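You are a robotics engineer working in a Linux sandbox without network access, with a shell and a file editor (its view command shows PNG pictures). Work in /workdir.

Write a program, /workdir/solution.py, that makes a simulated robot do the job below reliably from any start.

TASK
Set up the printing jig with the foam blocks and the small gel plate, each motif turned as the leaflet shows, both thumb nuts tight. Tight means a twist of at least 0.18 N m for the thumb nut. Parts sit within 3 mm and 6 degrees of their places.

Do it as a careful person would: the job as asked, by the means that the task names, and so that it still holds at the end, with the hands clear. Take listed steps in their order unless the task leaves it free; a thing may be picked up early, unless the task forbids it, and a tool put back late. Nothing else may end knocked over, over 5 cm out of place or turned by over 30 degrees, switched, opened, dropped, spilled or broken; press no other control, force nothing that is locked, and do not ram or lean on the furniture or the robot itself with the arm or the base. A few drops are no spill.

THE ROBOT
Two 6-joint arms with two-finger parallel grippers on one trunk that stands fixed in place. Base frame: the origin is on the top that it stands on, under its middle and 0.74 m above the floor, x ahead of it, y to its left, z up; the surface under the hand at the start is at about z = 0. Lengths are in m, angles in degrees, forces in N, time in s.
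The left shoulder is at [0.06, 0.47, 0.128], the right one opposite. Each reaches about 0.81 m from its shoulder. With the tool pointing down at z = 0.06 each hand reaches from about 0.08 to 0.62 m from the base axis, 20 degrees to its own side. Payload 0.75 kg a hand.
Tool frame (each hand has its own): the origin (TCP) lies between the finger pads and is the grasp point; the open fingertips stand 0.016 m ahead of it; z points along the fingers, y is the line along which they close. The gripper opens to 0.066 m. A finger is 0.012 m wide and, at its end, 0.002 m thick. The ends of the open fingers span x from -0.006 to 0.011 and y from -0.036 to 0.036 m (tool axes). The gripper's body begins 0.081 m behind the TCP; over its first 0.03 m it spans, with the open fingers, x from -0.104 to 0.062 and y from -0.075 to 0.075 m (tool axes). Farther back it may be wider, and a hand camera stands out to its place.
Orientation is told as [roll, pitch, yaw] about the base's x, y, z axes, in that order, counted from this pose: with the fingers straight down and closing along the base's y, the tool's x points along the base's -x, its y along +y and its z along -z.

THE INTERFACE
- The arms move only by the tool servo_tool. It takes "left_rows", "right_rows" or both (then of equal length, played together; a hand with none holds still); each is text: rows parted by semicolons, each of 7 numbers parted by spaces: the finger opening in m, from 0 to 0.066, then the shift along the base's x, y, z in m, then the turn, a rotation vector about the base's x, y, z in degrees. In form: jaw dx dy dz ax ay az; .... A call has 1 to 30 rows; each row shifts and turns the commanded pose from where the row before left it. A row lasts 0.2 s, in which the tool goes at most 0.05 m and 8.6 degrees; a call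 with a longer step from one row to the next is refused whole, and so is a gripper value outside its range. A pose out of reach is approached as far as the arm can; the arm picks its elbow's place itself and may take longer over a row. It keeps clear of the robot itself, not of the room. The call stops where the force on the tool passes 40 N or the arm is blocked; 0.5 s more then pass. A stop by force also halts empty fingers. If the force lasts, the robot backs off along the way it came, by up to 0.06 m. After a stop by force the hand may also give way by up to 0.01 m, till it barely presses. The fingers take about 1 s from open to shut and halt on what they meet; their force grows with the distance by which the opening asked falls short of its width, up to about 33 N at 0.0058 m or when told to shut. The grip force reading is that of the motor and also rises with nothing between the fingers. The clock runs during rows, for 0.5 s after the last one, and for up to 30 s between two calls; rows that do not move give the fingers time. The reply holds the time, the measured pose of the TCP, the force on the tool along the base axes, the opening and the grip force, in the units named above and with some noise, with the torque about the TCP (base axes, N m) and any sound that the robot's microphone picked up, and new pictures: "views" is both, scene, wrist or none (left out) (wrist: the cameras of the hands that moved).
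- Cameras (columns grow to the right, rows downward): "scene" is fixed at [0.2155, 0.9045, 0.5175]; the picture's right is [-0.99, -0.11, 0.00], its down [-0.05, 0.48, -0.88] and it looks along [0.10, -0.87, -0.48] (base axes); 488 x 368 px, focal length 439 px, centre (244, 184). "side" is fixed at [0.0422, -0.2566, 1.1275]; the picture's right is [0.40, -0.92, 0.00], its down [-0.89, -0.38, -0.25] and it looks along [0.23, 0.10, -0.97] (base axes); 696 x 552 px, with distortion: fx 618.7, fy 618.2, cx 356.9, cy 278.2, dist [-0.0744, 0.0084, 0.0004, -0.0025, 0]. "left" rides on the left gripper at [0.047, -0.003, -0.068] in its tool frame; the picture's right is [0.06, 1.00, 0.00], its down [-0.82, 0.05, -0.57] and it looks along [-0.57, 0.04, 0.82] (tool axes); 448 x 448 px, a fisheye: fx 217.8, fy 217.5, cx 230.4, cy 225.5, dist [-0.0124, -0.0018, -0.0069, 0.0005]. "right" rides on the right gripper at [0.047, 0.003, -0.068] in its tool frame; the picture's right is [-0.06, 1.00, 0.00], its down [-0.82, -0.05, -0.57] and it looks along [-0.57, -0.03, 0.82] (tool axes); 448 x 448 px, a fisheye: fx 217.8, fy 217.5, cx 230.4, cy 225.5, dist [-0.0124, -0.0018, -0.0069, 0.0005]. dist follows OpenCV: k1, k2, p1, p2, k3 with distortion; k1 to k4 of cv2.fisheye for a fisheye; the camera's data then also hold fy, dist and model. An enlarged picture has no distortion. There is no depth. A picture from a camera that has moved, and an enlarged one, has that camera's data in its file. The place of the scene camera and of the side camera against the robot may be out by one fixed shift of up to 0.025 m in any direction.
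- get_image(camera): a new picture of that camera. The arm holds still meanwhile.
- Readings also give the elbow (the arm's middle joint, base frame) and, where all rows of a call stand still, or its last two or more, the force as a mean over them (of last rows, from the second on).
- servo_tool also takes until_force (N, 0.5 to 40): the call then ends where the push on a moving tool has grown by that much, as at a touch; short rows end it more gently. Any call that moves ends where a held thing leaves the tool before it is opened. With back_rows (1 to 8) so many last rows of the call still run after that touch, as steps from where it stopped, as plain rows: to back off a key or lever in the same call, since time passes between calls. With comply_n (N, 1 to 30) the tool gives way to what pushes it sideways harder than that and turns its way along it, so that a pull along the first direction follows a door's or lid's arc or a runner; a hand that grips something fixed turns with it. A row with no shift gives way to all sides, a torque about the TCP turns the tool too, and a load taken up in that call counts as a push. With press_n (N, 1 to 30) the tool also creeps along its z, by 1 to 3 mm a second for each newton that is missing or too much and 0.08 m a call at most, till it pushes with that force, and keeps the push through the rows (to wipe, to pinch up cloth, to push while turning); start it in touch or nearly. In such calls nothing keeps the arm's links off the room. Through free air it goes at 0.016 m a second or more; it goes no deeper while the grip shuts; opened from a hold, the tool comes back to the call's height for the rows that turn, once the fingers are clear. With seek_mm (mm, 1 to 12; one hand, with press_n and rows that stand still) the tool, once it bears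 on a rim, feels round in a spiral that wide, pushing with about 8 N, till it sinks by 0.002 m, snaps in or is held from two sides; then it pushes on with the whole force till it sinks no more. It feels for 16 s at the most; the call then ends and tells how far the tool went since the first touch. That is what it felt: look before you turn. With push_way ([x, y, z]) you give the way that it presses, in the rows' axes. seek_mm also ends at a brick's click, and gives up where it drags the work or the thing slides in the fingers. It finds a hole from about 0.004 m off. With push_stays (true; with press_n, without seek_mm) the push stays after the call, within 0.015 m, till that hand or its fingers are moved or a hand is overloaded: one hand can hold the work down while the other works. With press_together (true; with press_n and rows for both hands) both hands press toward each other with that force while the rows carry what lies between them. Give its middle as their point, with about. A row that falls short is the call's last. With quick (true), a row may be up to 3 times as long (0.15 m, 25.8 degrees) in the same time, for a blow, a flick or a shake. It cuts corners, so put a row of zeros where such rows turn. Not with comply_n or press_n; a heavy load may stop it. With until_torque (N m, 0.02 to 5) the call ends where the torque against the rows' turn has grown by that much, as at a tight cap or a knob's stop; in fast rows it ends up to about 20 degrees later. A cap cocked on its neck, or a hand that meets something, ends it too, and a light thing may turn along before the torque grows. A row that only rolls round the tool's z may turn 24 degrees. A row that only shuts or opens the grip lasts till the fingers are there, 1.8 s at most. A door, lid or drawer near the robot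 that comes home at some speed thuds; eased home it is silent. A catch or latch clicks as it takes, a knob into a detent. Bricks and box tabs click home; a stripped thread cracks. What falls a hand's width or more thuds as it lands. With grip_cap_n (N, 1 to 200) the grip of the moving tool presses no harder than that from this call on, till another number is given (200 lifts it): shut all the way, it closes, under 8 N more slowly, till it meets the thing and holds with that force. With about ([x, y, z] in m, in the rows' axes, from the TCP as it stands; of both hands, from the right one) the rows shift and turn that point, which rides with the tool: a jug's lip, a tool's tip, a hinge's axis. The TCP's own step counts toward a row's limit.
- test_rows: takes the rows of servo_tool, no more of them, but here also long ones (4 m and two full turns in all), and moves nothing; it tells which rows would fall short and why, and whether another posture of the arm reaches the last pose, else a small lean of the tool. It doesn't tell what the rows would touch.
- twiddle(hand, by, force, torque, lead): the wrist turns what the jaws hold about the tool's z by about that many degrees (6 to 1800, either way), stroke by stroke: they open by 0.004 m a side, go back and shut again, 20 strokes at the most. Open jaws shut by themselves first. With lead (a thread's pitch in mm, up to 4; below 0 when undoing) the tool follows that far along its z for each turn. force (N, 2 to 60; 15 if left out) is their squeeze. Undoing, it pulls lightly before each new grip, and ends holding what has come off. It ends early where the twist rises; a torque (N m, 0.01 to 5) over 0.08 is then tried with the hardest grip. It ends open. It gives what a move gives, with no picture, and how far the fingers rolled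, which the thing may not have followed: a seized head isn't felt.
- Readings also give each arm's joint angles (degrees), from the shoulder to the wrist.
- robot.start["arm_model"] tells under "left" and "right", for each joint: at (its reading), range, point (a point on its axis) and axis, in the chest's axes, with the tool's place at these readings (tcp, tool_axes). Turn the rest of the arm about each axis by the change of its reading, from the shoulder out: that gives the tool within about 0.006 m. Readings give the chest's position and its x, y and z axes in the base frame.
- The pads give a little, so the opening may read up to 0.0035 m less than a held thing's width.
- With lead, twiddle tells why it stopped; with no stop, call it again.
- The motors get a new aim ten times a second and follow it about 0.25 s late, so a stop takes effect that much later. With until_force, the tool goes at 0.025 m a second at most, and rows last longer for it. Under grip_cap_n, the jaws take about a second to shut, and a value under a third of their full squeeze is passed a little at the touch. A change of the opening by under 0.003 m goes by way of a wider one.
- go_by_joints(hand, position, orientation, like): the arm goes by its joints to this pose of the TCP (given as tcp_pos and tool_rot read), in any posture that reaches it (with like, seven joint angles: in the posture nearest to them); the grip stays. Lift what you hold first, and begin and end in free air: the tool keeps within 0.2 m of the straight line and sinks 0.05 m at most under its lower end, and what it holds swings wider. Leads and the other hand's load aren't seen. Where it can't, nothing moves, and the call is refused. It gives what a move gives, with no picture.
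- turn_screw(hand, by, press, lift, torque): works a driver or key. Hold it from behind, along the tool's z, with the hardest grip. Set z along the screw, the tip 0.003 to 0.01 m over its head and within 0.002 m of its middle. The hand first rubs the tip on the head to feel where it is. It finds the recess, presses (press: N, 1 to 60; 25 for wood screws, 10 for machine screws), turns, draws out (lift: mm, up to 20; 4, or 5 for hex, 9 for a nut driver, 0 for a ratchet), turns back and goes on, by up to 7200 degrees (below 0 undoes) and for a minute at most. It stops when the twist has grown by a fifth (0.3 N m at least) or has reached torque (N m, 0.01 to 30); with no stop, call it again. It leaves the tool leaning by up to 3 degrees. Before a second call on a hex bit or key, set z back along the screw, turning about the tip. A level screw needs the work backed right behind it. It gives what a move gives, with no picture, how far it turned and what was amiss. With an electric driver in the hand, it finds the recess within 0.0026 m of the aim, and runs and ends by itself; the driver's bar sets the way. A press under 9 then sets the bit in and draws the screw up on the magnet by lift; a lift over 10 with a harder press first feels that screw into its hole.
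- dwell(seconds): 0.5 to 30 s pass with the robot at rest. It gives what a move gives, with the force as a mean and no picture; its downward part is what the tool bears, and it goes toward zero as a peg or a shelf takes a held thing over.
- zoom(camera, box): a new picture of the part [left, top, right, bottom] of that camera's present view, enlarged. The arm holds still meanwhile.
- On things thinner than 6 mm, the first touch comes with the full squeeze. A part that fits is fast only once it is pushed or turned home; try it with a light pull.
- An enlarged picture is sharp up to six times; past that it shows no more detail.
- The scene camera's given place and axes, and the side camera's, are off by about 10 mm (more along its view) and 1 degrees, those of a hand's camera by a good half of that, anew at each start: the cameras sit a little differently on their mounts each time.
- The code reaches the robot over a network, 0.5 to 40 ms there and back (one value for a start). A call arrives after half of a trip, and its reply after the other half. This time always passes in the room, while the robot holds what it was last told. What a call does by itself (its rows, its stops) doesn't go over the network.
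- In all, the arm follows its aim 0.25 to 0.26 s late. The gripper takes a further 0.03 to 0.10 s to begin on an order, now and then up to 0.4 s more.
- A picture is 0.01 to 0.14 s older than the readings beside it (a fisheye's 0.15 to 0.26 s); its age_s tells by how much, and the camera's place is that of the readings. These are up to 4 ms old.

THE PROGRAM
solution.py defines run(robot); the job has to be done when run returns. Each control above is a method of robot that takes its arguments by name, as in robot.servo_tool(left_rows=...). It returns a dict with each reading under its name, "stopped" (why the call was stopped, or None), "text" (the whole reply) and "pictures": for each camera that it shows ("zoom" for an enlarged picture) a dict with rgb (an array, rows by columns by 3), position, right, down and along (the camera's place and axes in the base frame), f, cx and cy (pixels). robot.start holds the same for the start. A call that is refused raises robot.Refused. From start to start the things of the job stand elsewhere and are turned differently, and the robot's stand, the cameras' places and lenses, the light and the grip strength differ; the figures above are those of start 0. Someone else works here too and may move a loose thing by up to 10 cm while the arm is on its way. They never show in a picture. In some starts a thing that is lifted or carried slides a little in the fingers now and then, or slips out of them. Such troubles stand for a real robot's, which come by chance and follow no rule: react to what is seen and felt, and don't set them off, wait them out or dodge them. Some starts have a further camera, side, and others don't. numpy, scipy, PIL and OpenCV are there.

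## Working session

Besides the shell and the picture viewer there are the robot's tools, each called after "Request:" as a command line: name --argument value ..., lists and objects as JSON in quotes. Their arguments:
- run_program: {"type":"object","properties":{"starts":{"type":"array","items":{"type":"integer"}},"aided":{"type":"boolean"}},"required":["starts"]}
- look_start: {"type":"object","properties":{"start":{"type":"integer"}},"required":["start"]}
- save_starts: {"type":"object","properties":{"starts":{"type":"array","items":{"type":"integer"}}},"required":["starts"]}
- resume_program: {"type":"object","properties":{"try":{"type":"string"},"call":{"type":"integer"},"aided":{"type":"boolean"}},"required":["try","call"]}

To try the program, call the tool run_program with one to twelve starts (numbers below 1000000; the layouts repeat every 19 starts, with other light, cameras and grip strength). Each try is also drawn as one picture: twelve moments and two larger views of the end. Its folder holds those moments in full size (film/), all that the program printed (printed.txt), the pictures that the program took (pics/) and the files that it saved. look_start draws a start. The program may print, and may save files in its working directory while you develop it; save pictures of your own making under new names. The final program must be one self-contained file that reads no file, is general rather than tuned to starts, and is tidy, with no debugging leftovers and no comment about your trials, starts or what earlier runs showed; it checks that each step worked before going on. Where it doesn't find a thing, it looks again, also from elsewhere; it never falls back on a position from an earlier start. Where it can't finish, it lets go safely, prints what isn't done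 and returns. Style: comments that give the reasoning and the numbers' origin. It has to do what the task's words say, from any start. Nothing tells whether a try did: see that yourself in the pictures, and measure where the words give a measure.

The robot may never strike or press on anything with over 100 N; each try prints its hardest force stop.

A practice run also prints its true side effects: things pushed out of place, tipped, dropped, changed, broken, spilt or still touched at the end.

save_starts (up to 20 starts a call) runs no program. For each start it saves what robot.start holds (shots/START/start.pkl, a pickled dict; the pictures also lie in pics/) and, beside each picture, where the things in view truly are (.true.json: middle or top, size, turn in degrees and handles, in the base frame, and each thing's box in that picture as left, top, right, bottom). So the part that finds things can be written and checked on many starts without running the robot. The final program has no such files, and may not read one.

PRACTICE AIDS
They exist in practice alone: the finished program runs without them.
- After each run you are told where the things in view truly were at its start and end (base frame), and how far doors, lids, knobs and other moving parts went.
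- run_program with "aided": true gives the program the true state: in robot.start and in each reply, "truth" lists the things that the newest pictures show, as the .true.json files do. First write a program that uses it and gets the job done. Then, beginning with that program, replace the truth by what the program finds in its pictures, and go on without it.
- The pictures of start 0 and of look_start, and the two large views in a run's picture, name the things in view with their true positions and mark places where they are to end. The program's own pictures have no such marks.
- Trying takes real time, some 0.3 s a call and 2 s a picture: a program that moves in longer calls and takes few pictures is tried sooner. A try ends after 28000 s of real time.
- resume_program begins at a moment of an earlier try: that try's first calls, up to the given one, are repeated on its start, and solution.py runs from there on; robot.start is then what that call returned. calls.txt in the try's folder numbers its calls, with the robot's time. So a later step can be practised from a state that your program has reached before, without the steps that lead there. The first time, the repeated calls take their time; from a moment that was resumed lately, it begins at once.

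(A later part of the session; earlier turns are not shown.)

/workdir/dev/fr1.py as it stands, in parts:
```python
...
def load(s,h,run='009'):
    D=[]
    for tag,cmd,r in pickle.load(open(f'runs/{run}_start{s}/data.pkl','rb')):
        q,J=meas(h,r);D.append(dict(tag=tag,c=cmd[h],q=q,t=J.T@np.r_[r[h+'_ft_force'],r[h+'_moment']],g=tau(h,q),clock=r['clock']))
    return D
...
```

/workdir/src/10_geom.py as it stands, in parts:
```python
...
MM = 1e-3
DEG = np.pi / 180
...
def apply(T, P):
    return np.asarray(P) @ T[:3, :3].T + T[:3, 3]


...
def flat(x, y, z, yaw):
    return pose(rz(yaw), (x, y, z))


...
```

```bash
cd /workdir && cat dev/core.py dev/kin0.py dev/fing3.py dev/cal6.py dev/fr1.py dev/sheet.py dev/truth.py
```

```text
exec(open('/workdir/src/10_geom.py').read())
import pickle
np.set_printoptions(suppress=True,precision=2,linewidth=190)
class View:
    def __init__(s,p,off=-0.5):
        s.rgb=p['rgb'];s.f=np.array([p['f'],p.get('fy',p['f'])]);s.c=np.array([p['cx'],p['cy']])+off
        s.k=p.get('dist') if p.get('model')=='fisheye' else None
        U,_,V=np.linalg.svd(np.array([p['right'],p['down'],p['along']]).T);s.T=pose(U@V,p['position'])
        s.im=cv2.GaussianBlur(np.sqrt(s.rgb.astype(np.float32)/255),(0,0),0.6)
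    def proj(s,P):
        xy,z=P[...,:2],P[...,2:]
        if s.k is None: return s.f*xy/np.maximum(z,1e-3)+s.c
        r=np.linalg.norm(xy,axis=-1,keepdims=True)+1e-12;t=np.arctan2(r,z);k=s.k;t2=t*t
        return s.f*xy*t*(1+t2*(k[0]+t2*(k[1]+t2*(k[2]+t2*k[3]))))/r+s.c
    def samp(s,uv,im=None):
        return cv2.remap(s.im if im is None else im,uv[...,0].astype(np.float32),uv[...,1].astype(np.float32),cv2.INTER_CUBIC)
    def rect(s,Tco,x0,x1,y0,y1,res,z=0):
        X,Y=np.meshgrid(np.arange(x0,x1,res),np.arange(y1,y0,-res))
        return s.samp(s.proj(apply(Tco,np.stack([X,Y,X*0+z],-1))),s.rgb)
def box2(x0,x1,y0,y1): return np.array([[x0,y0],[x1,y0],[x1,y1],[x0,y1]],float)
def circ(x,y,r,n=16):
    a=np.arange(n)*2*np.pi/n;return np.c_[x+r*np.cos(a),y+r*np.sin(a)]
def prism_edges(poly,z0,z1,eye,hole=False,crease=True,foot=True,sides=False,n=12,face=None):
    a=poly;b=np.roll(poly,-1,0);d=unit(b-a);nrm=np.c_[d[:,1],-d[:,0]]*(-1 if hole else 1)
    if face is None: face=((eye[:2]-a)*nrm).sum(1)>0
    P=[];D=[];t=((np.arange(n)+.5)/n)[:,None]
    for i in range(len(a)):
        p=a[i]+(b[i]-a[i])*t
        for z,use in((z1,crease or not face[i]),(z0,foot and face[i])):
            if use: P.append(np.c_[p,np.full(n,z)]);D.append(np.tile([*d[i],0],(n,1)))
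        if sides and face[i]!=face[i-1]:
            m=6;P.append(np.c_[np.tile(a[i],(m,1)),z0+(z1-z0)*(np.arange(m)+.5)/m]);D.append(np.tile(UP,(m,1)))
    return np.vstack(P),np.vstack(D),face
def cands(v,T,P,D,rng,thr=0.015,im=None):
    uv=v.proj(apply(T,P));t=unit(v.proj(apply(T,P+D*1e-4))-uv)
    n=np.stack([-t[:,1],t[:,0]],1);o=np.arange(-rng-1,rng+1.01,0.5)
    pr=sum(v.samp(uv[:,None]+o[None,:,None]*n[:,None]+k*t[:,None],im) for k in(-1.,0,1.))/3
    g=np.linalg.norm(pr[:,2:]-pr[:,:-2],axis=2);oo=o[2:-2]
    g0,g1,g2=g[:,:-2],g[:,1:-1],g[:,2:]
    pk=(g1>g0)&(g1>=g2)&(g1>thr)
    d=oo+0.5*np.clip(0.5*(g0-g2)/(g0-2*g1+g2-1e-9),-1,1)
    H,W=v.rgb.shape[:2]
    ok=(uv[:,0]>4)&(uv[:,0]<W-5)&(uv[:,1]>4)&(uv[:,1]<H-5)
    if v.k is not None: ok&=np.linalg.norm(uv-v.c,axis=1)<225
    return uv,n,d,pk*np.minimum(g1/0.06,1)*ok[:,None]
def emfit(v,T,P,D,sigs=(8,5,3,2,1.2,.7,.5),im=None):
    for s in sigs:
        uv0,n,d,w=cands(v,T,P,D,3*s+1,im=im)
        for it in range(4):
            uv=v.proj(apply(T,P));cur=((uv-uv0)*n).sum(1)
            J=np.stack([((v.proj(apply(T@twist(e*1e-5),P))-uv)*n).sum(1)/1e-5 for e in np.eye(6)],1)
            r=d-cur[:,None];k=w*np.exp(-.5*(r/s)**2);K=k.sum(1);W=K/(K+0.15);rr=(k*r).sum(1)/(K+1e-9)
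            A=J.T@(J*W[:,None])+np.diag([1/.03**2]*3+[1/.01**2]*3)*s*s
            T=T@twist(np.linalg.solve(A,J.T@(W*rr)))
    return T,W.sum()
def multi(v,T,P,D,n=25,sd=0.008,sigs=(5,3,2,1.2,.7)):
    rs=np.random.RandomState(0)
    return max((emfit(v,T@twist(np.r_[rs.randn(3)*0.02,rs.randn(2)*sd,rs.randn()*0.003]*(i>0)),P,D,sigs) for i in range(n)),key=lambda b:b[1])
def draw(v,T,P,sc=2,col=(0,255,0),im=None):
    if im is None: im=cv2.resize(v.rgb[:,:,::-1],None,fx=sc,fy=sc,interpolation=cv2.INTER_CUBIC)
    for u in v.proj(apply(T,P)):
        if np.all(np.abs(u)<3000): cv2.circle(im,tuple(np.round(((u+0.5)*sc-0.5)*8).astype(int)),6,col,-1,cv2.LINE_AA,3)
    return im
def bundle(V,Ts,model,g,sigs=(3,2,1.5,1,.7,.5,.5),psd=5.,ims=None):
    """model(g,eye)->P,D in m; g in mm"""
    g=np.array(g,float);g0=g.copy();Ts=list(Ts);n=len(g)
    for s in sigs:
        A=np.zeros((n+6*len(V),)*2);b=np.zeros(len(A));tot=0;rms=0
        for i,v in enumerate(V):
            T=Ts[i];eye=inv(T)[:3,3];P,D=model(g,g,eye)
            uv,nn,d,w=cands(v,T,P,D,3*s+1,im=None if ims is None else ims[i]);J=np.zeros((len(P),len(A)))
            for k in range(n): J[:,k]=((v.proj(apply(T,model(g+np.eye(n)[k]*.01,g,eye)[0]))-uv)*nn).sum(1)/.01
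            for k in range(6): J[:,n+6*i+k]=((v.proj(apply(T@twist(np.eye(6)[k]*1e-5),P))-uv)*nn).sum(1)/1e-2
            k=w*np.exp(-.5*(d/s)**2);K=k.sum(1);W=K/(K+.15);rr=(k*d).sum(1)/(K+1e-9)
            A+=J.T@(J*W[:,None]);b+=J.T@(W*rr);tot+=W.sum();rms+=(W*rr*rr).sum()
        A+=np.diag(np.r_[np.ones(n)/np.array(psd)**2,np.tile([1/30**2]*3+[.01]*3,len(V))])*.1
        x=np.linalg.solve(A,b);g+=x[:n];Ts=[T@twist(x[n+6*i:n+6*i+6]*1e-3) for i,T in enumerate(Ts)]
    return g,Ts,np.sqrt(np.diag(np.linalg.inv(A))[:n]*rms/tot),np.sqrt(rms/tot)
def build(spec,g,gref,eye):
    P=[];D=[]
    for (poly,z0,z1,kw),(pr,*_) in zip(spec(g),spec(gref)):
        face=prism_edges(pr*MM,z0*MM,z1*MM,eye,**kw)[2]
        p,d,_=prism_edges(poly*MM,z0*MM,z1*MM,eye,face=face,**kw);P.append(p);D.append(d)
    return np.vstack(P),np.vstack(D)
SH={'left':np.array([0.06,0.47,0.128]),'right':np.array([0.06,-0.47,0.128])}
SG={'left':np.array([-1,1,1,-1,1,-1]),'right':np.ones(6)}
LO=np.radians([-175,-104,2,-175,-105,-175]);HI=np.radians([175,70,178,175,126,175])
def rz(a):c,s=np.cos(a),np.sin(a);return np.array([[c,-s,0],[s,c,0],[0,0,1]])
def ry(a):c,s=np.cos(a),np.sin(a);return np.array([[c,0,s],[0,1,0],[-s,0,c]])
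def fk(h,q):
    R=rz(q[0])@ry(q[1]);p=SH[h]+R@[0.0596,0,0.3];R=R@ry(q[2]);p=p+R@[0,0,0.3];R=R@rz(q[3])@ry(q[4])@rz(q[5])
    T=np.eye(4);T[:3,:3]=R;T[:3,3]=p+0.2*R[:,2];return T
def ik(h,T):
    w=T[:3,3]-0.2*T[:3,2]-SH[h];q0=np.arctan2(w[1],w[0]);r=np.hypot(w[0],w[1]);d=np.linalg.norm(w)
    a=np.hypot(0.0596,0.3);o=np.arctan2(0.0596,0.3);c=(d*d-a*a-0.09)/(0.6*a)
    if abs(c)>1:return None
    e=np.arccos(c);q1=np.arctan2(r,w[2])-np.arctan2(0.3*np.sin(e),a+0.3*c)-o;q2=e+o
    M=(rz(q0)@ry(q1+q2)).T@T[:3,:3]
    return np.array([q0,q1,q2,np.arctan2(M[1,2],M[0,2]),np.arccos(np.clip(M[2,2],-1,1)),np.arctan2(M[2,1],-M[2,0])])
import sys; sys.path.insert(0,'/workdir/dev')
from vis0 import *
np.set_printoptions(suppress=True,precision=2,linewidth=190)
exec(open('dev/kin0.py').read())
MO={'left':T_of(Rot.from_rotvec([-28.09,-26.42,83.55],degrees=True).as_matrix(),np.array([47.04,-2.83,-68.5])/1e3),'right':T_of(Rot.from_rotvec([-26.88,-28.5,90.13],degrees=True).as_matrix(),np.array([47.07,2.8,-68.45])/1e3)}
g,P,Xc=pickle.load(open('dev/fing.pkl','rb'))
def fing(P,w,s): return (P+[0,w/2,0])*[1,s,1]
def model(g,w):
    A,D,A2,B,C=g.reshape(5,3);Ps=[];Ds=[]
    for a,b,n,lo,hi in((A,D,20,.04,.85),(A2,B,6,.2,.8),(B,C,20,.04,.9)):
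        for s in(-1,1):
            aa,bb=fing(a,w,s),fing(b,w,s);t=np.linspace(lo,hi,n)[:,None];Ps.append(aa+(bb-aa)*t);Ds.append(np.tile((bb-aa)/np.linalg.norm(bb-aa),(n,1)))
    return np.vstack(Ps)/1e3,np.vstack(Ds)
def fitf(pic,h,w):
    v=View(pic,-0.5);v.im=cv2.GaussianBlur(np.sqrt(np.minimum(v.rgb.max(2,keepdims=True),90).repeat(3,2).astype(np.float32)/255),(0,0),.6)
    rs=np.random.RandomState(0);b=[]
    for i in range(12):
        b.append(emfit(v,inv(MO[h])@expT(np.r_[0,0,0,rs.randn(3)*.004*(i>0)+[0,0,-.005]]),*model(g,w),(8,5,3,2,1.2,.7,.5,.5)))
    T,sc=max(b,key=lambda x:x[1]);return inv(T),sc
if __name__=='__main__':
  E={'left':[],'right':[]};XS={}
  for s in range(19):
    S=pickle.load(open(f'shots/{s}/start.pkl','rb'));o=''
    for h in E:
        X,sc=fitf(S['pictures'][h],h,65.8);XS[s,h]=X
        e=np.r_[(X[:3,3]-MO[h][:3,3])*1e3,Rot.from_matrix(X[:3,:3]@MO[h][:3,:3].T).as_rotvec(degrees=True)];E[h].append(e);o+=f'{e} {sc:.0f}  '
    print(s,o)
  for h in E: print(h,np.mean(E[h],0),np.std(E[h],0))
  pickle.dump(XS,open('dev/fing3.pkl','wb'))
exec(open('/workdir/dev/core.py').read())
exec(open('dev/kin0.py').read())
out=pickle.load(open('dev/cal5.pkl','rb'));XS=pickle.load(open('dev/fing3.pkl','rb'))
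def pot(h,q):
    R=rz(q[0])@ry(q[1]);e=R@[0.0596,0,0.3];R=R@ry(q[2]);w=e+R@[0,0,0.3];T=fk(h,q)
    g=w+T[:3,:3]@[-0.01,0,0.08]
    return 9.81*(0.8*e[2]/2+0.75*(e[2]+w[2])/2+0.9*g[2])
def tau(h,q): return np.array([-(pot(h,q+e*1e-5)-pot(h,q))/1e-5 for e in np.eye(6)])
for s,o in out.items():
  A=[e for e in o if e['sc']>240 and np.abs(wrap(e['q']-e['qj'])).max()<.01]
  for e in A: e['tau']=tau(e['h'],e['q'])
  for mode in (0,1):
    def res(x):
        J=flat(.364+x[0]*MM,-.048+x[1]*MM,.028+x[2]*MM,(-90+x[3])*DEG);r=[]
        for e in A:
            y=x[4:22] if e['h']=='left' else x[22:40]
            X=twist(np.r_[y[6:9]*DEG,y[9:12]*MM])@shift(5.5*MM,0,-6.1*MM)@XS[s,e['h']]
            F=fk(e['h'],e['q']+(y[:6]+mode*y[12:18]*e['tau'])*DEG)
            E=F@X@e['T']@inv(J)
            # error as rotation and as shift of the jig's centre
            r.append(np.r_[rotvec(E[:3,:3])/DEG*3,(apply(E,J[:3,3])-J[:3,3])/MM])
        return np.array(r)
    pr=np.r_[5,5,5,1,np.tile([3]*6+[1]*3+[5]*3+[1]*6,2)]
    r=least_squares(lambda x:np.r_[res(x).ravel(),.5*x/pr],np.zeros(40),loss='soft_l1',f_scale=.5);x=r.x
    R=res(x);print(s,mode,len(A),'jig',x[:4],'mad',np.median(np.abs(R),0)*1.48/[3,3,3,1,1,1])
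    for y in(x[4:22],x[22:40]): print('    dq',y[:6],'X',y[6:12],y[12:] if mode else '')
exec(open('/workdir/dev/core.py').read())
exec(open('dev/kin0.py').read())
R0=np.diag([-1.,1,-1])
def jac(h,q):
    T=fk(h,q);return np.array([np.r_[(fk(h,q+e*1e-6)[:3,3]-T[:3,3]),rotvec(fk(h,q+e*1e-6)[:3,:3]@T[:3,:3].T)]/1e-6 for e in np.eye(6)]).T
def meas(h,r):
    q=np.radians(np.array(r[h+'_joint angles'])[[0,1,3,4,5,6]])*SG[h];T=fk(h,q);J=jac(h,q)
    R=Rotation.from_euler('xyz',r[h+'_tool_rot'],degrees=True).as_matrix()@R0
    e=np.r_[r[h+'_tcp_pos']-T[:3,3],rotvec(R@T[:3,:3].T)];w=np.r_[[1/1e-4]*3,[1/(.05*DEG)]*3]
    return q+np.linalg.lstsq(np.vstack([J*w[:,None],np.eye(6)/(.04*DEG)]),np.r_[e*w,np.zeros(6)],rcond=None)[0],J
def pot(h,q):
    R=rz(q[0])@ry(q[1]);e=R@[0.0596,0,0.3];R=R@ry(q[2]);w=e+R@[0,0,0.3];T=fk(h,q)
    g=w+T[:3,:3]@[-0.01,0,0.08]
    return 9.81*(0.8*e[2]/2+0.75*(e[2]+w[2])/2+0.9*g[2])
def tau(h,q): return np.array([-(pot(h,q+e*1e-5)-pot(h,q))/1e-5 for e in np.eye(6)])
def load(s,h,run='009'):
    D=[]
    for tag,cmd,r in pickle.load(open(f'runs/{run}_start{s}/data.pkl','rb')):
        q,J=meas(h,r);D.append(dict(tag=tag,c=cmd[h],q=q,t=J.T@np.r_[r[h+'_ft_force'],r[h+'_moment']],g=tau(h,q),clock=r['clock']))
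    return D
if __name__=='__main__':
  for s in(5,6):
    for h in('left','right'):
      D=load(s,h)
      if s==5:
        for d in D[:10]: print(d['tag'],(d['q']-d['c'])/DEG,d['t'])
      D=D[10:];E=np.array([d['q']-d['c'] for d in D])/DEG;Tq=np.array([d['t'] for d in D]);G=np.array([d['g'] for d in D]);dq=np.diff([d['q'] for d in D],axis=0)/DEG
      for j in range(6):
        A=np.c_[np.ones(len(E)),Tq[:,j],G[:,j]];x=np.linalg.lstsq(A,E[:,j],rcond=None)[0];m=np.abs(dq[:,j])>.15;sg=np.sign(dq[m,j]);g=G[1:][m,j]
        B=np.c_[np.ones(m.sum()),g,-sg,-sg*np.abs(g)];y=np.linalg.lstsq(B,E[1:][m,j],rcond=None)[0]
        print(s,h,j,'e~[1,tau,g]',x,'sd %.3f'%np.std(A@x-E[:,j]),'| moved [1,g,-s,-s|g|]',y,'sd %.3f'%np.std(B@y-E[1:][m,j]),'g range',G[:,j].min().round(1),G[:,j].max().round(1))
import sys,pickle,cv2,numpy as np
def sheet(ims,out,cols=4,sz=448):
    o=[]
    for n,im in ims:
        im=cv2.resize(im,(sz,sz),interpolation=cv2.INTER_AREA if im.shape[0]>sz else cv2.INTER_CUBIC).copy()
        cv2.putText(im,n,(3,16),0,0.55,(0,255,255),1,cv2.LINE_AA);o.append(im)
    while len(o)%cols:o.append(o[0]*0)
    cv2.imwrite(out,np.vstack([np.hstack(o[i:i+cols]) for i in range(0,len(o),cols)]))
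if __name__=='__main__':
    L=pickle.load(open(sys.argv[1],'rb'))
    a,b=int(sys.argv[2]),int(sys.argv[3])
    sheet([(e['name'],e['pic']['rgb'][:,:,::-1]) for e in L[a:b]],'/workdir/dev/s.png')
import json,glob,pickle
ALL={}
for s in range(19):
    tr={}
    for f in sorted(glob.glob(f'shots/{s}/**/*.true.json',recursive=True)):
        for t in json.load(open(f))['things']:
            n=t['name']
            if n=='thumb nut':
                l=tr.setdefault('nuts',[])
                if not any(x['centre']==t['centre'] for x in l): l.append(t)
            else: tr[n]=t
    ALL[s]=tr
pickle.dump(ALL,open('dev/truth.pkl','wb'))
for s,tr in ALL.items():
    b=tr.get('white work board',{}); l=tr.get('leaflet',{})
    print(s,len(tr),b.get('centre',b.get('top')),l.get('centre'),l.get('yaw'),tr['printing jig']['centre'],tr['printing jig']['yaw'],len(tr.get('nuts',[])))
print(list(ALL[0]))
```

View /workdir/start0/pics/000_side.png

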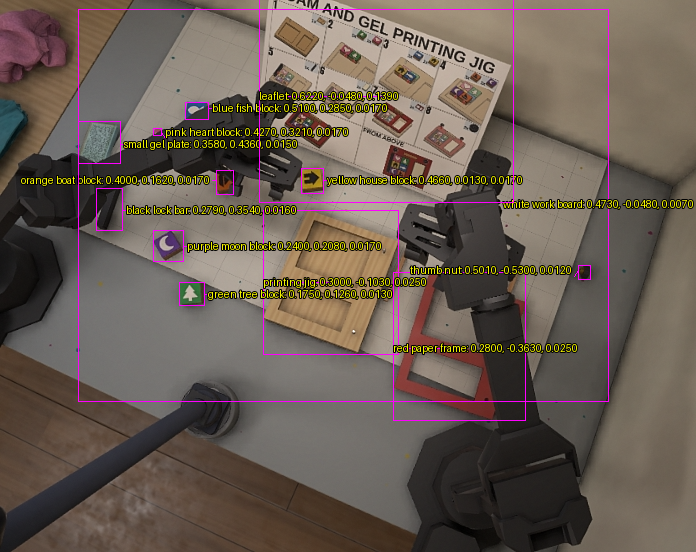

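View /workdir/start0/pics/000_left.png

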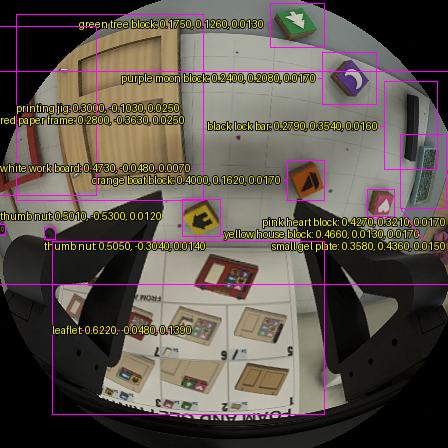

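```bash
cd /workdir && df -h . | tail -1; ls runs/005_start5/pics | head -8; ls runs/005_start5/pics | wc -l; du -sh runs/005_start5/pics; python3 - <<'E'
import pickle,numpy as np
T=pickle.load(open('dev/truth.pkl','rb'))
print(list(T[0]))
for s,t in T.items():
    b=t.get('white work board',{}).get('centre',[0.423,0.002]);j=t['printing jig'];f=t.get('red paper frame')
    o=f"{s:2d} b{b[0]:.2f},{b[1]:5.2f} jig {j['centre'][0]:.2f},{j['centre'][1]:5.2f},{j['yaw']:4.0f} fr {f['centre'][0]:.2f},{f['centre'][1]:5.2f},{f['yaw']:4.0f} n "
    o+=' '.join(f"{n['centre'][0]:.2f},{n['centre'][1]:5.2f}" for n in t['nuts'])
    near=[(k.split()[-2],v['centre']) for k,v in t.items() if k!='nuts' and ('block' in k or 'bar' in k or 'gel' in k)]
    o+=' | '+' '.join(f"{k[:2]}{c[0]:.2f},{c[1]:.2f}" for k,c in near if (c[0]>b[0]-0.02 and c[1]<b[1]+.3) or c[0]<0.14 or c[1]<-0.03)
    print(o)
print(T[0]['leaflet'],T[0]['nuts'],T[0]['small gel plate'],T[0]['red paper frame'])
E
```

```text
/dev/vda        252G  1.9G   80G   3% /
000_left.json
000_left.png
000_right.json
000_right.png
000_scene.json
000_scene.png
000_side.json
000_side.png
112
14M	runs/005_start5/pics
['printing jig', 'pink heart block', 'green tree block', 'yellow house block', 'blue fish block', 'purple moon block', 'orange boat block', 'black lock bar', 'small gel plate', 'red paper frame', 'nuts', 'white work board', 'leaflet']
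 0 b0.47,-0.05 jig 0.30,-0.10,-177 fr 0.28,-0.36,-175 n 0.50,-0.53 0.51,-0.30 | ho0.47,0.01
 1 b0.42, 0.00 jig 0.31, 0.00, -90 fr 0.29,-0.32, 171 n 0.17,-0.16 0.28,-0.51 | 
 2 b0.47, 0.00 jig 0.35,-0.05,-175 fr 0.32,-0.27,   6 n 0.24,-0.41 0.51,-0.51 | 
 3 b0.47,-0.05 jig 0.38,-0.06, -13 fr 0.38,-0.31, -90 n 0.55,-0.29 0.31,-0.52 | 
 4 b0.47,-0.05 jig 0.23,-0.04,  80 fr 0.29,-0.32, -87 n 0.45,-0.47 0.51,-0.43 | he0.08,0.09 fi0.39,-0.15 bo0.48,0.04
 5 b0.47,-0.05 jig 0.36,-0.05, -90 fr 0.25,-0.31, 109 n 0.49,-0.27 0.36,-0.50 | fi0.50,0.22
 6 b0.47,-0.05 jig 0.36,-0.05, -90 fr 0.38,-0.31, -90 n 0.52,-0.47 0.28,-0.45 | 
 7 b0.47,-0.05 jig 0.34,-0.05, -78 fr 0.35,-0.33,-170 n 0.50,-0.55 0.52,-0.46 | bo0.51,0.20
 8 b0.47,-0.05 jig 0.29,-0.06,  98 fr 0.38,-0.31, -90 n 0.25,-0.28 0.45,-0.45 | bo0.44,-0.10
 9 b0.47,-0.05 jig 0.21,-0.07, -17 fr 0.38,-0.31, -90 n 0.43,-0.16 0.30,-0.46 | bo0.54,0.21
10 b0.47,-0.05 jig 0.36,-0.05, -90 fr 0.34,-0.53, -18 n 0.22,-0.37 0.23,-0.29 | bo0.51,0.20
11 b0.47,-0.05 jig 0.29,-0.07,  -1 fr 0.38,-0.31, -90 n 0.27,-0.45 0.49,-0.56 | fi0.46,0.13 bo0.45,-0.11
12 b0.42, 0.00 jig 0.25, 0.01,   7 fr 0.18,-0.25,-141 n 0.47,-0.41 0.45,-0.27 | 
13 b0.42, 0.00 jig 0.31, 0.00, -90 fr 0.20,-0.27,-145 n 0.43,-0.43 0.47,-0.34 | 
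14 b0.47, 0.00 jig 0.39,-0.00, -71 fr 0.38,-0.26, -90 n 0.56,-0.24 0.26,-0.41 | 
15 b0.42, 0.00 jig 0.31, 0.00, -90 fr 0.20,-0.28, -12 n 0.41,-0.19 0.42,-0.44 | he0.41,0.25 fi0.41,0.18 mo0.48,0.26
16 b0.47,-0.05 jig 0.36,-0.05, -90 fr 0.38,-0.31, -90 n 0.48,-0.53 0.41,-0.56 | 
17 b0.42, 0.00 jig 0.22, 0.01,-109 fr 0.17,-0.27,-166 n 0.43,-0.23 0.44,-0.52 | tr0.40,-0.05 ge0.11,0.30
18 b0.47,-0.05 jig 0.36,-0.05, -90 fr 0.51,-0.45,  44 n 0.25,-0.41 0.25,-0.32 | mo0.54,0.23 bo0.12,0.04
{'name': 'leaflet', 'centre': [0.622, -0.048, 0.139], 'size': [0.42, 0.193, 0.265], 'yaw': -90.0, 'tilt': 0, 'foot_top_z': [0.006, 0.271], 'box': [259, -8, 513, 202]} [{'name': 'thumb nut', 'centre': [0.501, -0.53, 0.012], 'size': [0.026, 0.024, 0.016], 'yaw': 6.0, 'tilt': 90, 'foot_top_z': [-0.005, 0.03], 'box': [-3, 224, 5, 235]}, {'name': 'thumb nut', 'centre': [0.505, -0.304, 0.014], 'size': [0.026, 0.024, 0.016], 'yaw': 75.0, 'tilt': 0, 'foot_top_z': [0.006, 0.022], 'box': [44, 227, 55, 239]}] {'name': 'small gel plate', 'centre': [0.358, 0.436, 0.015], 'size': [0.056, 0.12, 0.022], 'yaw': -78.0, 'tilt': 6, 'foot_top_z': [0.0, 0.03], 'box': [78, 121, 120, 163]} {'name': 'red paper frame', 'centre': [0.28, -0.363, 0.025], 'size': [0.22, 0.182, 0.026], 'yaw': -175.0, 'tilt': 5, 'foot_top_z': [0.003, 0.048], 'box': [393, 272, 525, 420]}
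```

```bash
cd /workdir && python3 - <<'E'
exec(open('src/10_geom.py').read());exec(open('src/20_shapes.py').read())
import pickle
T=pickle.load(open('dev/truth.pkl','rb'))
SH={'L':np.array([.06,.47]),'R':np.array([.06,-.47])}
for s,t in T.items():
    j=t['printing jig'];J=flat(*j['centre'][:2],.028,j['yaw']*DEG)
    d=lambda p:'%.3f/%.3f'%tuple(np.linalg.norm(apply(J,np.r_[p,0]*MM)[:2]-SH[h]) for h in 'LR')
    pl=[(-18,29),(-58,29),(-18,-11),(-58,-11),(-18,-51),(-58,-51),(-87,-11),(58,-11)]
    print(s,'studs',d((-80,72)),d((80,72)),'handle',d((0,70)),'L:',' '.join(d(p)[1:4] for p in pl),' R:',' '.join(d(p)[7:10] for p in pl))
E
cat runs/005_start5/pics/000_left.json; ls runs/005_start5/pics | sed -n 9,16p; python3 -c "
import pickle;S=pickle.load(open('/workdir/shots/0/start.pkl','rb'));print(S['arm_model']['right']);print({k:v for k,v in S['pictures']['left'].items() if k!='rgb'})"
```

```text
0 studs 0.718/0.441 0.669/0.334 handle 0.688/0.384 L: .65 .67 .61 .63 .58 .59 .64 .59  R: .42 .45 .45 .48 .49 .51 .50 .41
1 studs 0.507/0.641 0.638/0.510 handle 0.569/0.573 L: .53 .49 .51 .47 .49 .45 .45 .57  R: .56 .60 .54 .58 .53 .56 .61 .48
2 studs 0.690/0.517 0.632/0.405 handle 0.655/0.459 L: .62 .64 .58 .60 .55 .57 .62 .55  R: .50 .52 .53 .55 .56 .58 .57 .48
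3 studs 0.510/0.562 0.631/0.621 handle 0.570/0.585 L: .58 .55 .61 .58 .64 .61 .56 .66  R: .54 .52 .50 .48 .46 .45 .48 .53
4 studs 0.588/0.370 0.440/0.529 handle 0.514/0.450 L: .54 .58 .56 .60 .58 .61 .62 .49  R: .43 .39 .44 .40 .45 .41 .37 .51
5 studs 0.577/0.627 0.706/0.508 handle 0.639/0.564 L: .60 .56 .58 .54 .56 .52 .52 .64  R: .55 .58 .52 .56 .50 .54 .58 .46
6 studs 0.577/0.627 0.706/0.508 handle 0.639/0.564 L: .60 .56 .58 .54 .56 .52 .52 .64  R: .55 .58 .52 .56 .50 .54 .58 .46
7 studs 0.538/0.612 0.685/0.510 handle 0.610/0.556 L: .57 .54 .56 .52 .55 .51 .50 .64  R: .53 .56 .51 .54 .48 .51 .56 .45
8 studs 0.640/0.364 0.481/0.503 handle 0.561/0.432 L: .58 .62 .59 .63 .60 .64 .66 .52  R: .43 .40 .46 .43 .49 .46 .41 .52
9 studs 0.456/0.503 0.552/0.512 handle 0.501/0.499 L: .52 .50 .55 .54 .59 .57 .52 .60  R: .45 .45 .41 .41 .37 .37 .42 .42
10 studs 0.577/0.627 0.706/0.508 handle 0.639/0.564 L: .60 .56 .58 .54 .56 .52 .52 .64  R: .55 .58 .52 .56 .50 .54 .58 .46
11 studs 0.489/0.501 0.562/0.568 handle 0.522/0.528 L: .55 .53 .58 .57 .62 .61 .56 .62  R: .48 .46 .44 .43 .41 .39 .42 .48
12 studs 0.410/0.552 0.458/0.619 handle 0.429/0.579 L: .46 .45 .50 .49 .54 .53 .49 .52  R: .53 .51 .49 .48 .46 .44 .47 .53
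13 studs 0.507/0.641 0.638/0.510 handle 0.569/0.573 L: .53 .49 .51 .47 .49 .45 .45 .57  R: .56 .60 .54 .58 .53 .56 .61 .48
14 studs 0.525/0.678 0.672/0.593 handle 0.597/0.630 L: .56 .52 .55 .51 .54 .50 .48 .62  R: .60 .63 .57 .60 .54 .57 .61 .53
15 studs 0.507/0.641 0.638/0.510 handle 0.569/0.573 L: .53 .49 .51 .47 .49 .45 .45 .57  R: .56 .60 .54 .58 .53 .56 .61 .48
16 studs 0.577/0.627 0.706/0.508 handle 0.639/0.564 L: .60 .56 .58 .54 .56 .52 .52 .64  R: .55 .58 .52 .56 .50 .54 .58 .46
17 studs 0.483/0.591 0.596/0.433 handle 0.535/0.512 L: .49 .46 .46 .43 .44 .41 .41 .52  R: .52 .56 .52 .56 .52 .56 .59 .44
18 studs 0.577/0.627 0.706/0.508 handle 0.639/0.564 L: .60 .56 .58 .54 .56 .52 .52 .64  R: .55 .58 .52 .56 .50 .54 .58 .46
{"position": [0.2696, 0.1559, 0.3078], "right": [-0.0583, 0.9982, 0.0172], "down": [0.8245, 0.0385, 0.5645], "along": [0.5628, 0.0471, -0.8252], "f": 217.8, "cx": 230.4, "cy": 225.5, "fy": 217.5, "dist": [-0.0124, -0.0018, -0.0069, 0.0005], "model": "fisheye", "age_s": 0.18}006_left.json
006_left.png
008_left.json
008_left.png
011_left.json
011_left.png
013_left.json
013_left.png
{'at': [37.05, -5.31, 0.0, 77.37, 0.0, 109.0, 36.89], 'range': [[-175.0, 175.0], [-104.0, 70.0], [0.0, 0.0], [2.0, 178.0], [-175.0, 175.0], [-105.0, 126.0], [-175.0, 175.0]], 'point': [[0.06, -0.47, -0.048], [0.06, -0.47, 0.0], [0.06, -0.47, 0.0], [0.0852, -0.451, 0.3043], [0.237, -0.3363, 0.3659], [0.3129, -0.279, 0.3967], [0.3114, -0.2802, 0.2919]], 'axis': [[0.0, 0.0, 1.0], [-0.6025, 0.7981, 0.0], [0.0, 0.0, 0.0], [-0.6025, 0.7981, 0.0], [0.7593, 0.5733, 0.308], [-0.6025, 0.7981, 0.0], [-0.0148, -0.0112, -0.9998]], 'slides': [False, False, False, False, False, False, False], 'tcp': [0.3101, -0.2813, 0.197], 'tool_axes': [[-0.9999, -0.002, 0.014], [-0.0021, 0.9999, -0.0111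], [-0.014, -0.0112, -0.9998]]}
{'position': array([0.3048, 0.0324, 0.2852]), 'right': array([-0.0493,  0.9986,  0.0209]), 'down': array([0.8255, 0.029 , 0.5636]), 'along': array([ 0.5622,  0.045 , -0.8257]), 'f': 217.8, 'cx': 230.4, 'cy': 225.5, 'fy': 217.5, 'dist': array([-0.0124, -0.0018, -0.0069,  0.0005]), 'model': 'fisheye', 'age_s': 0.229}
```

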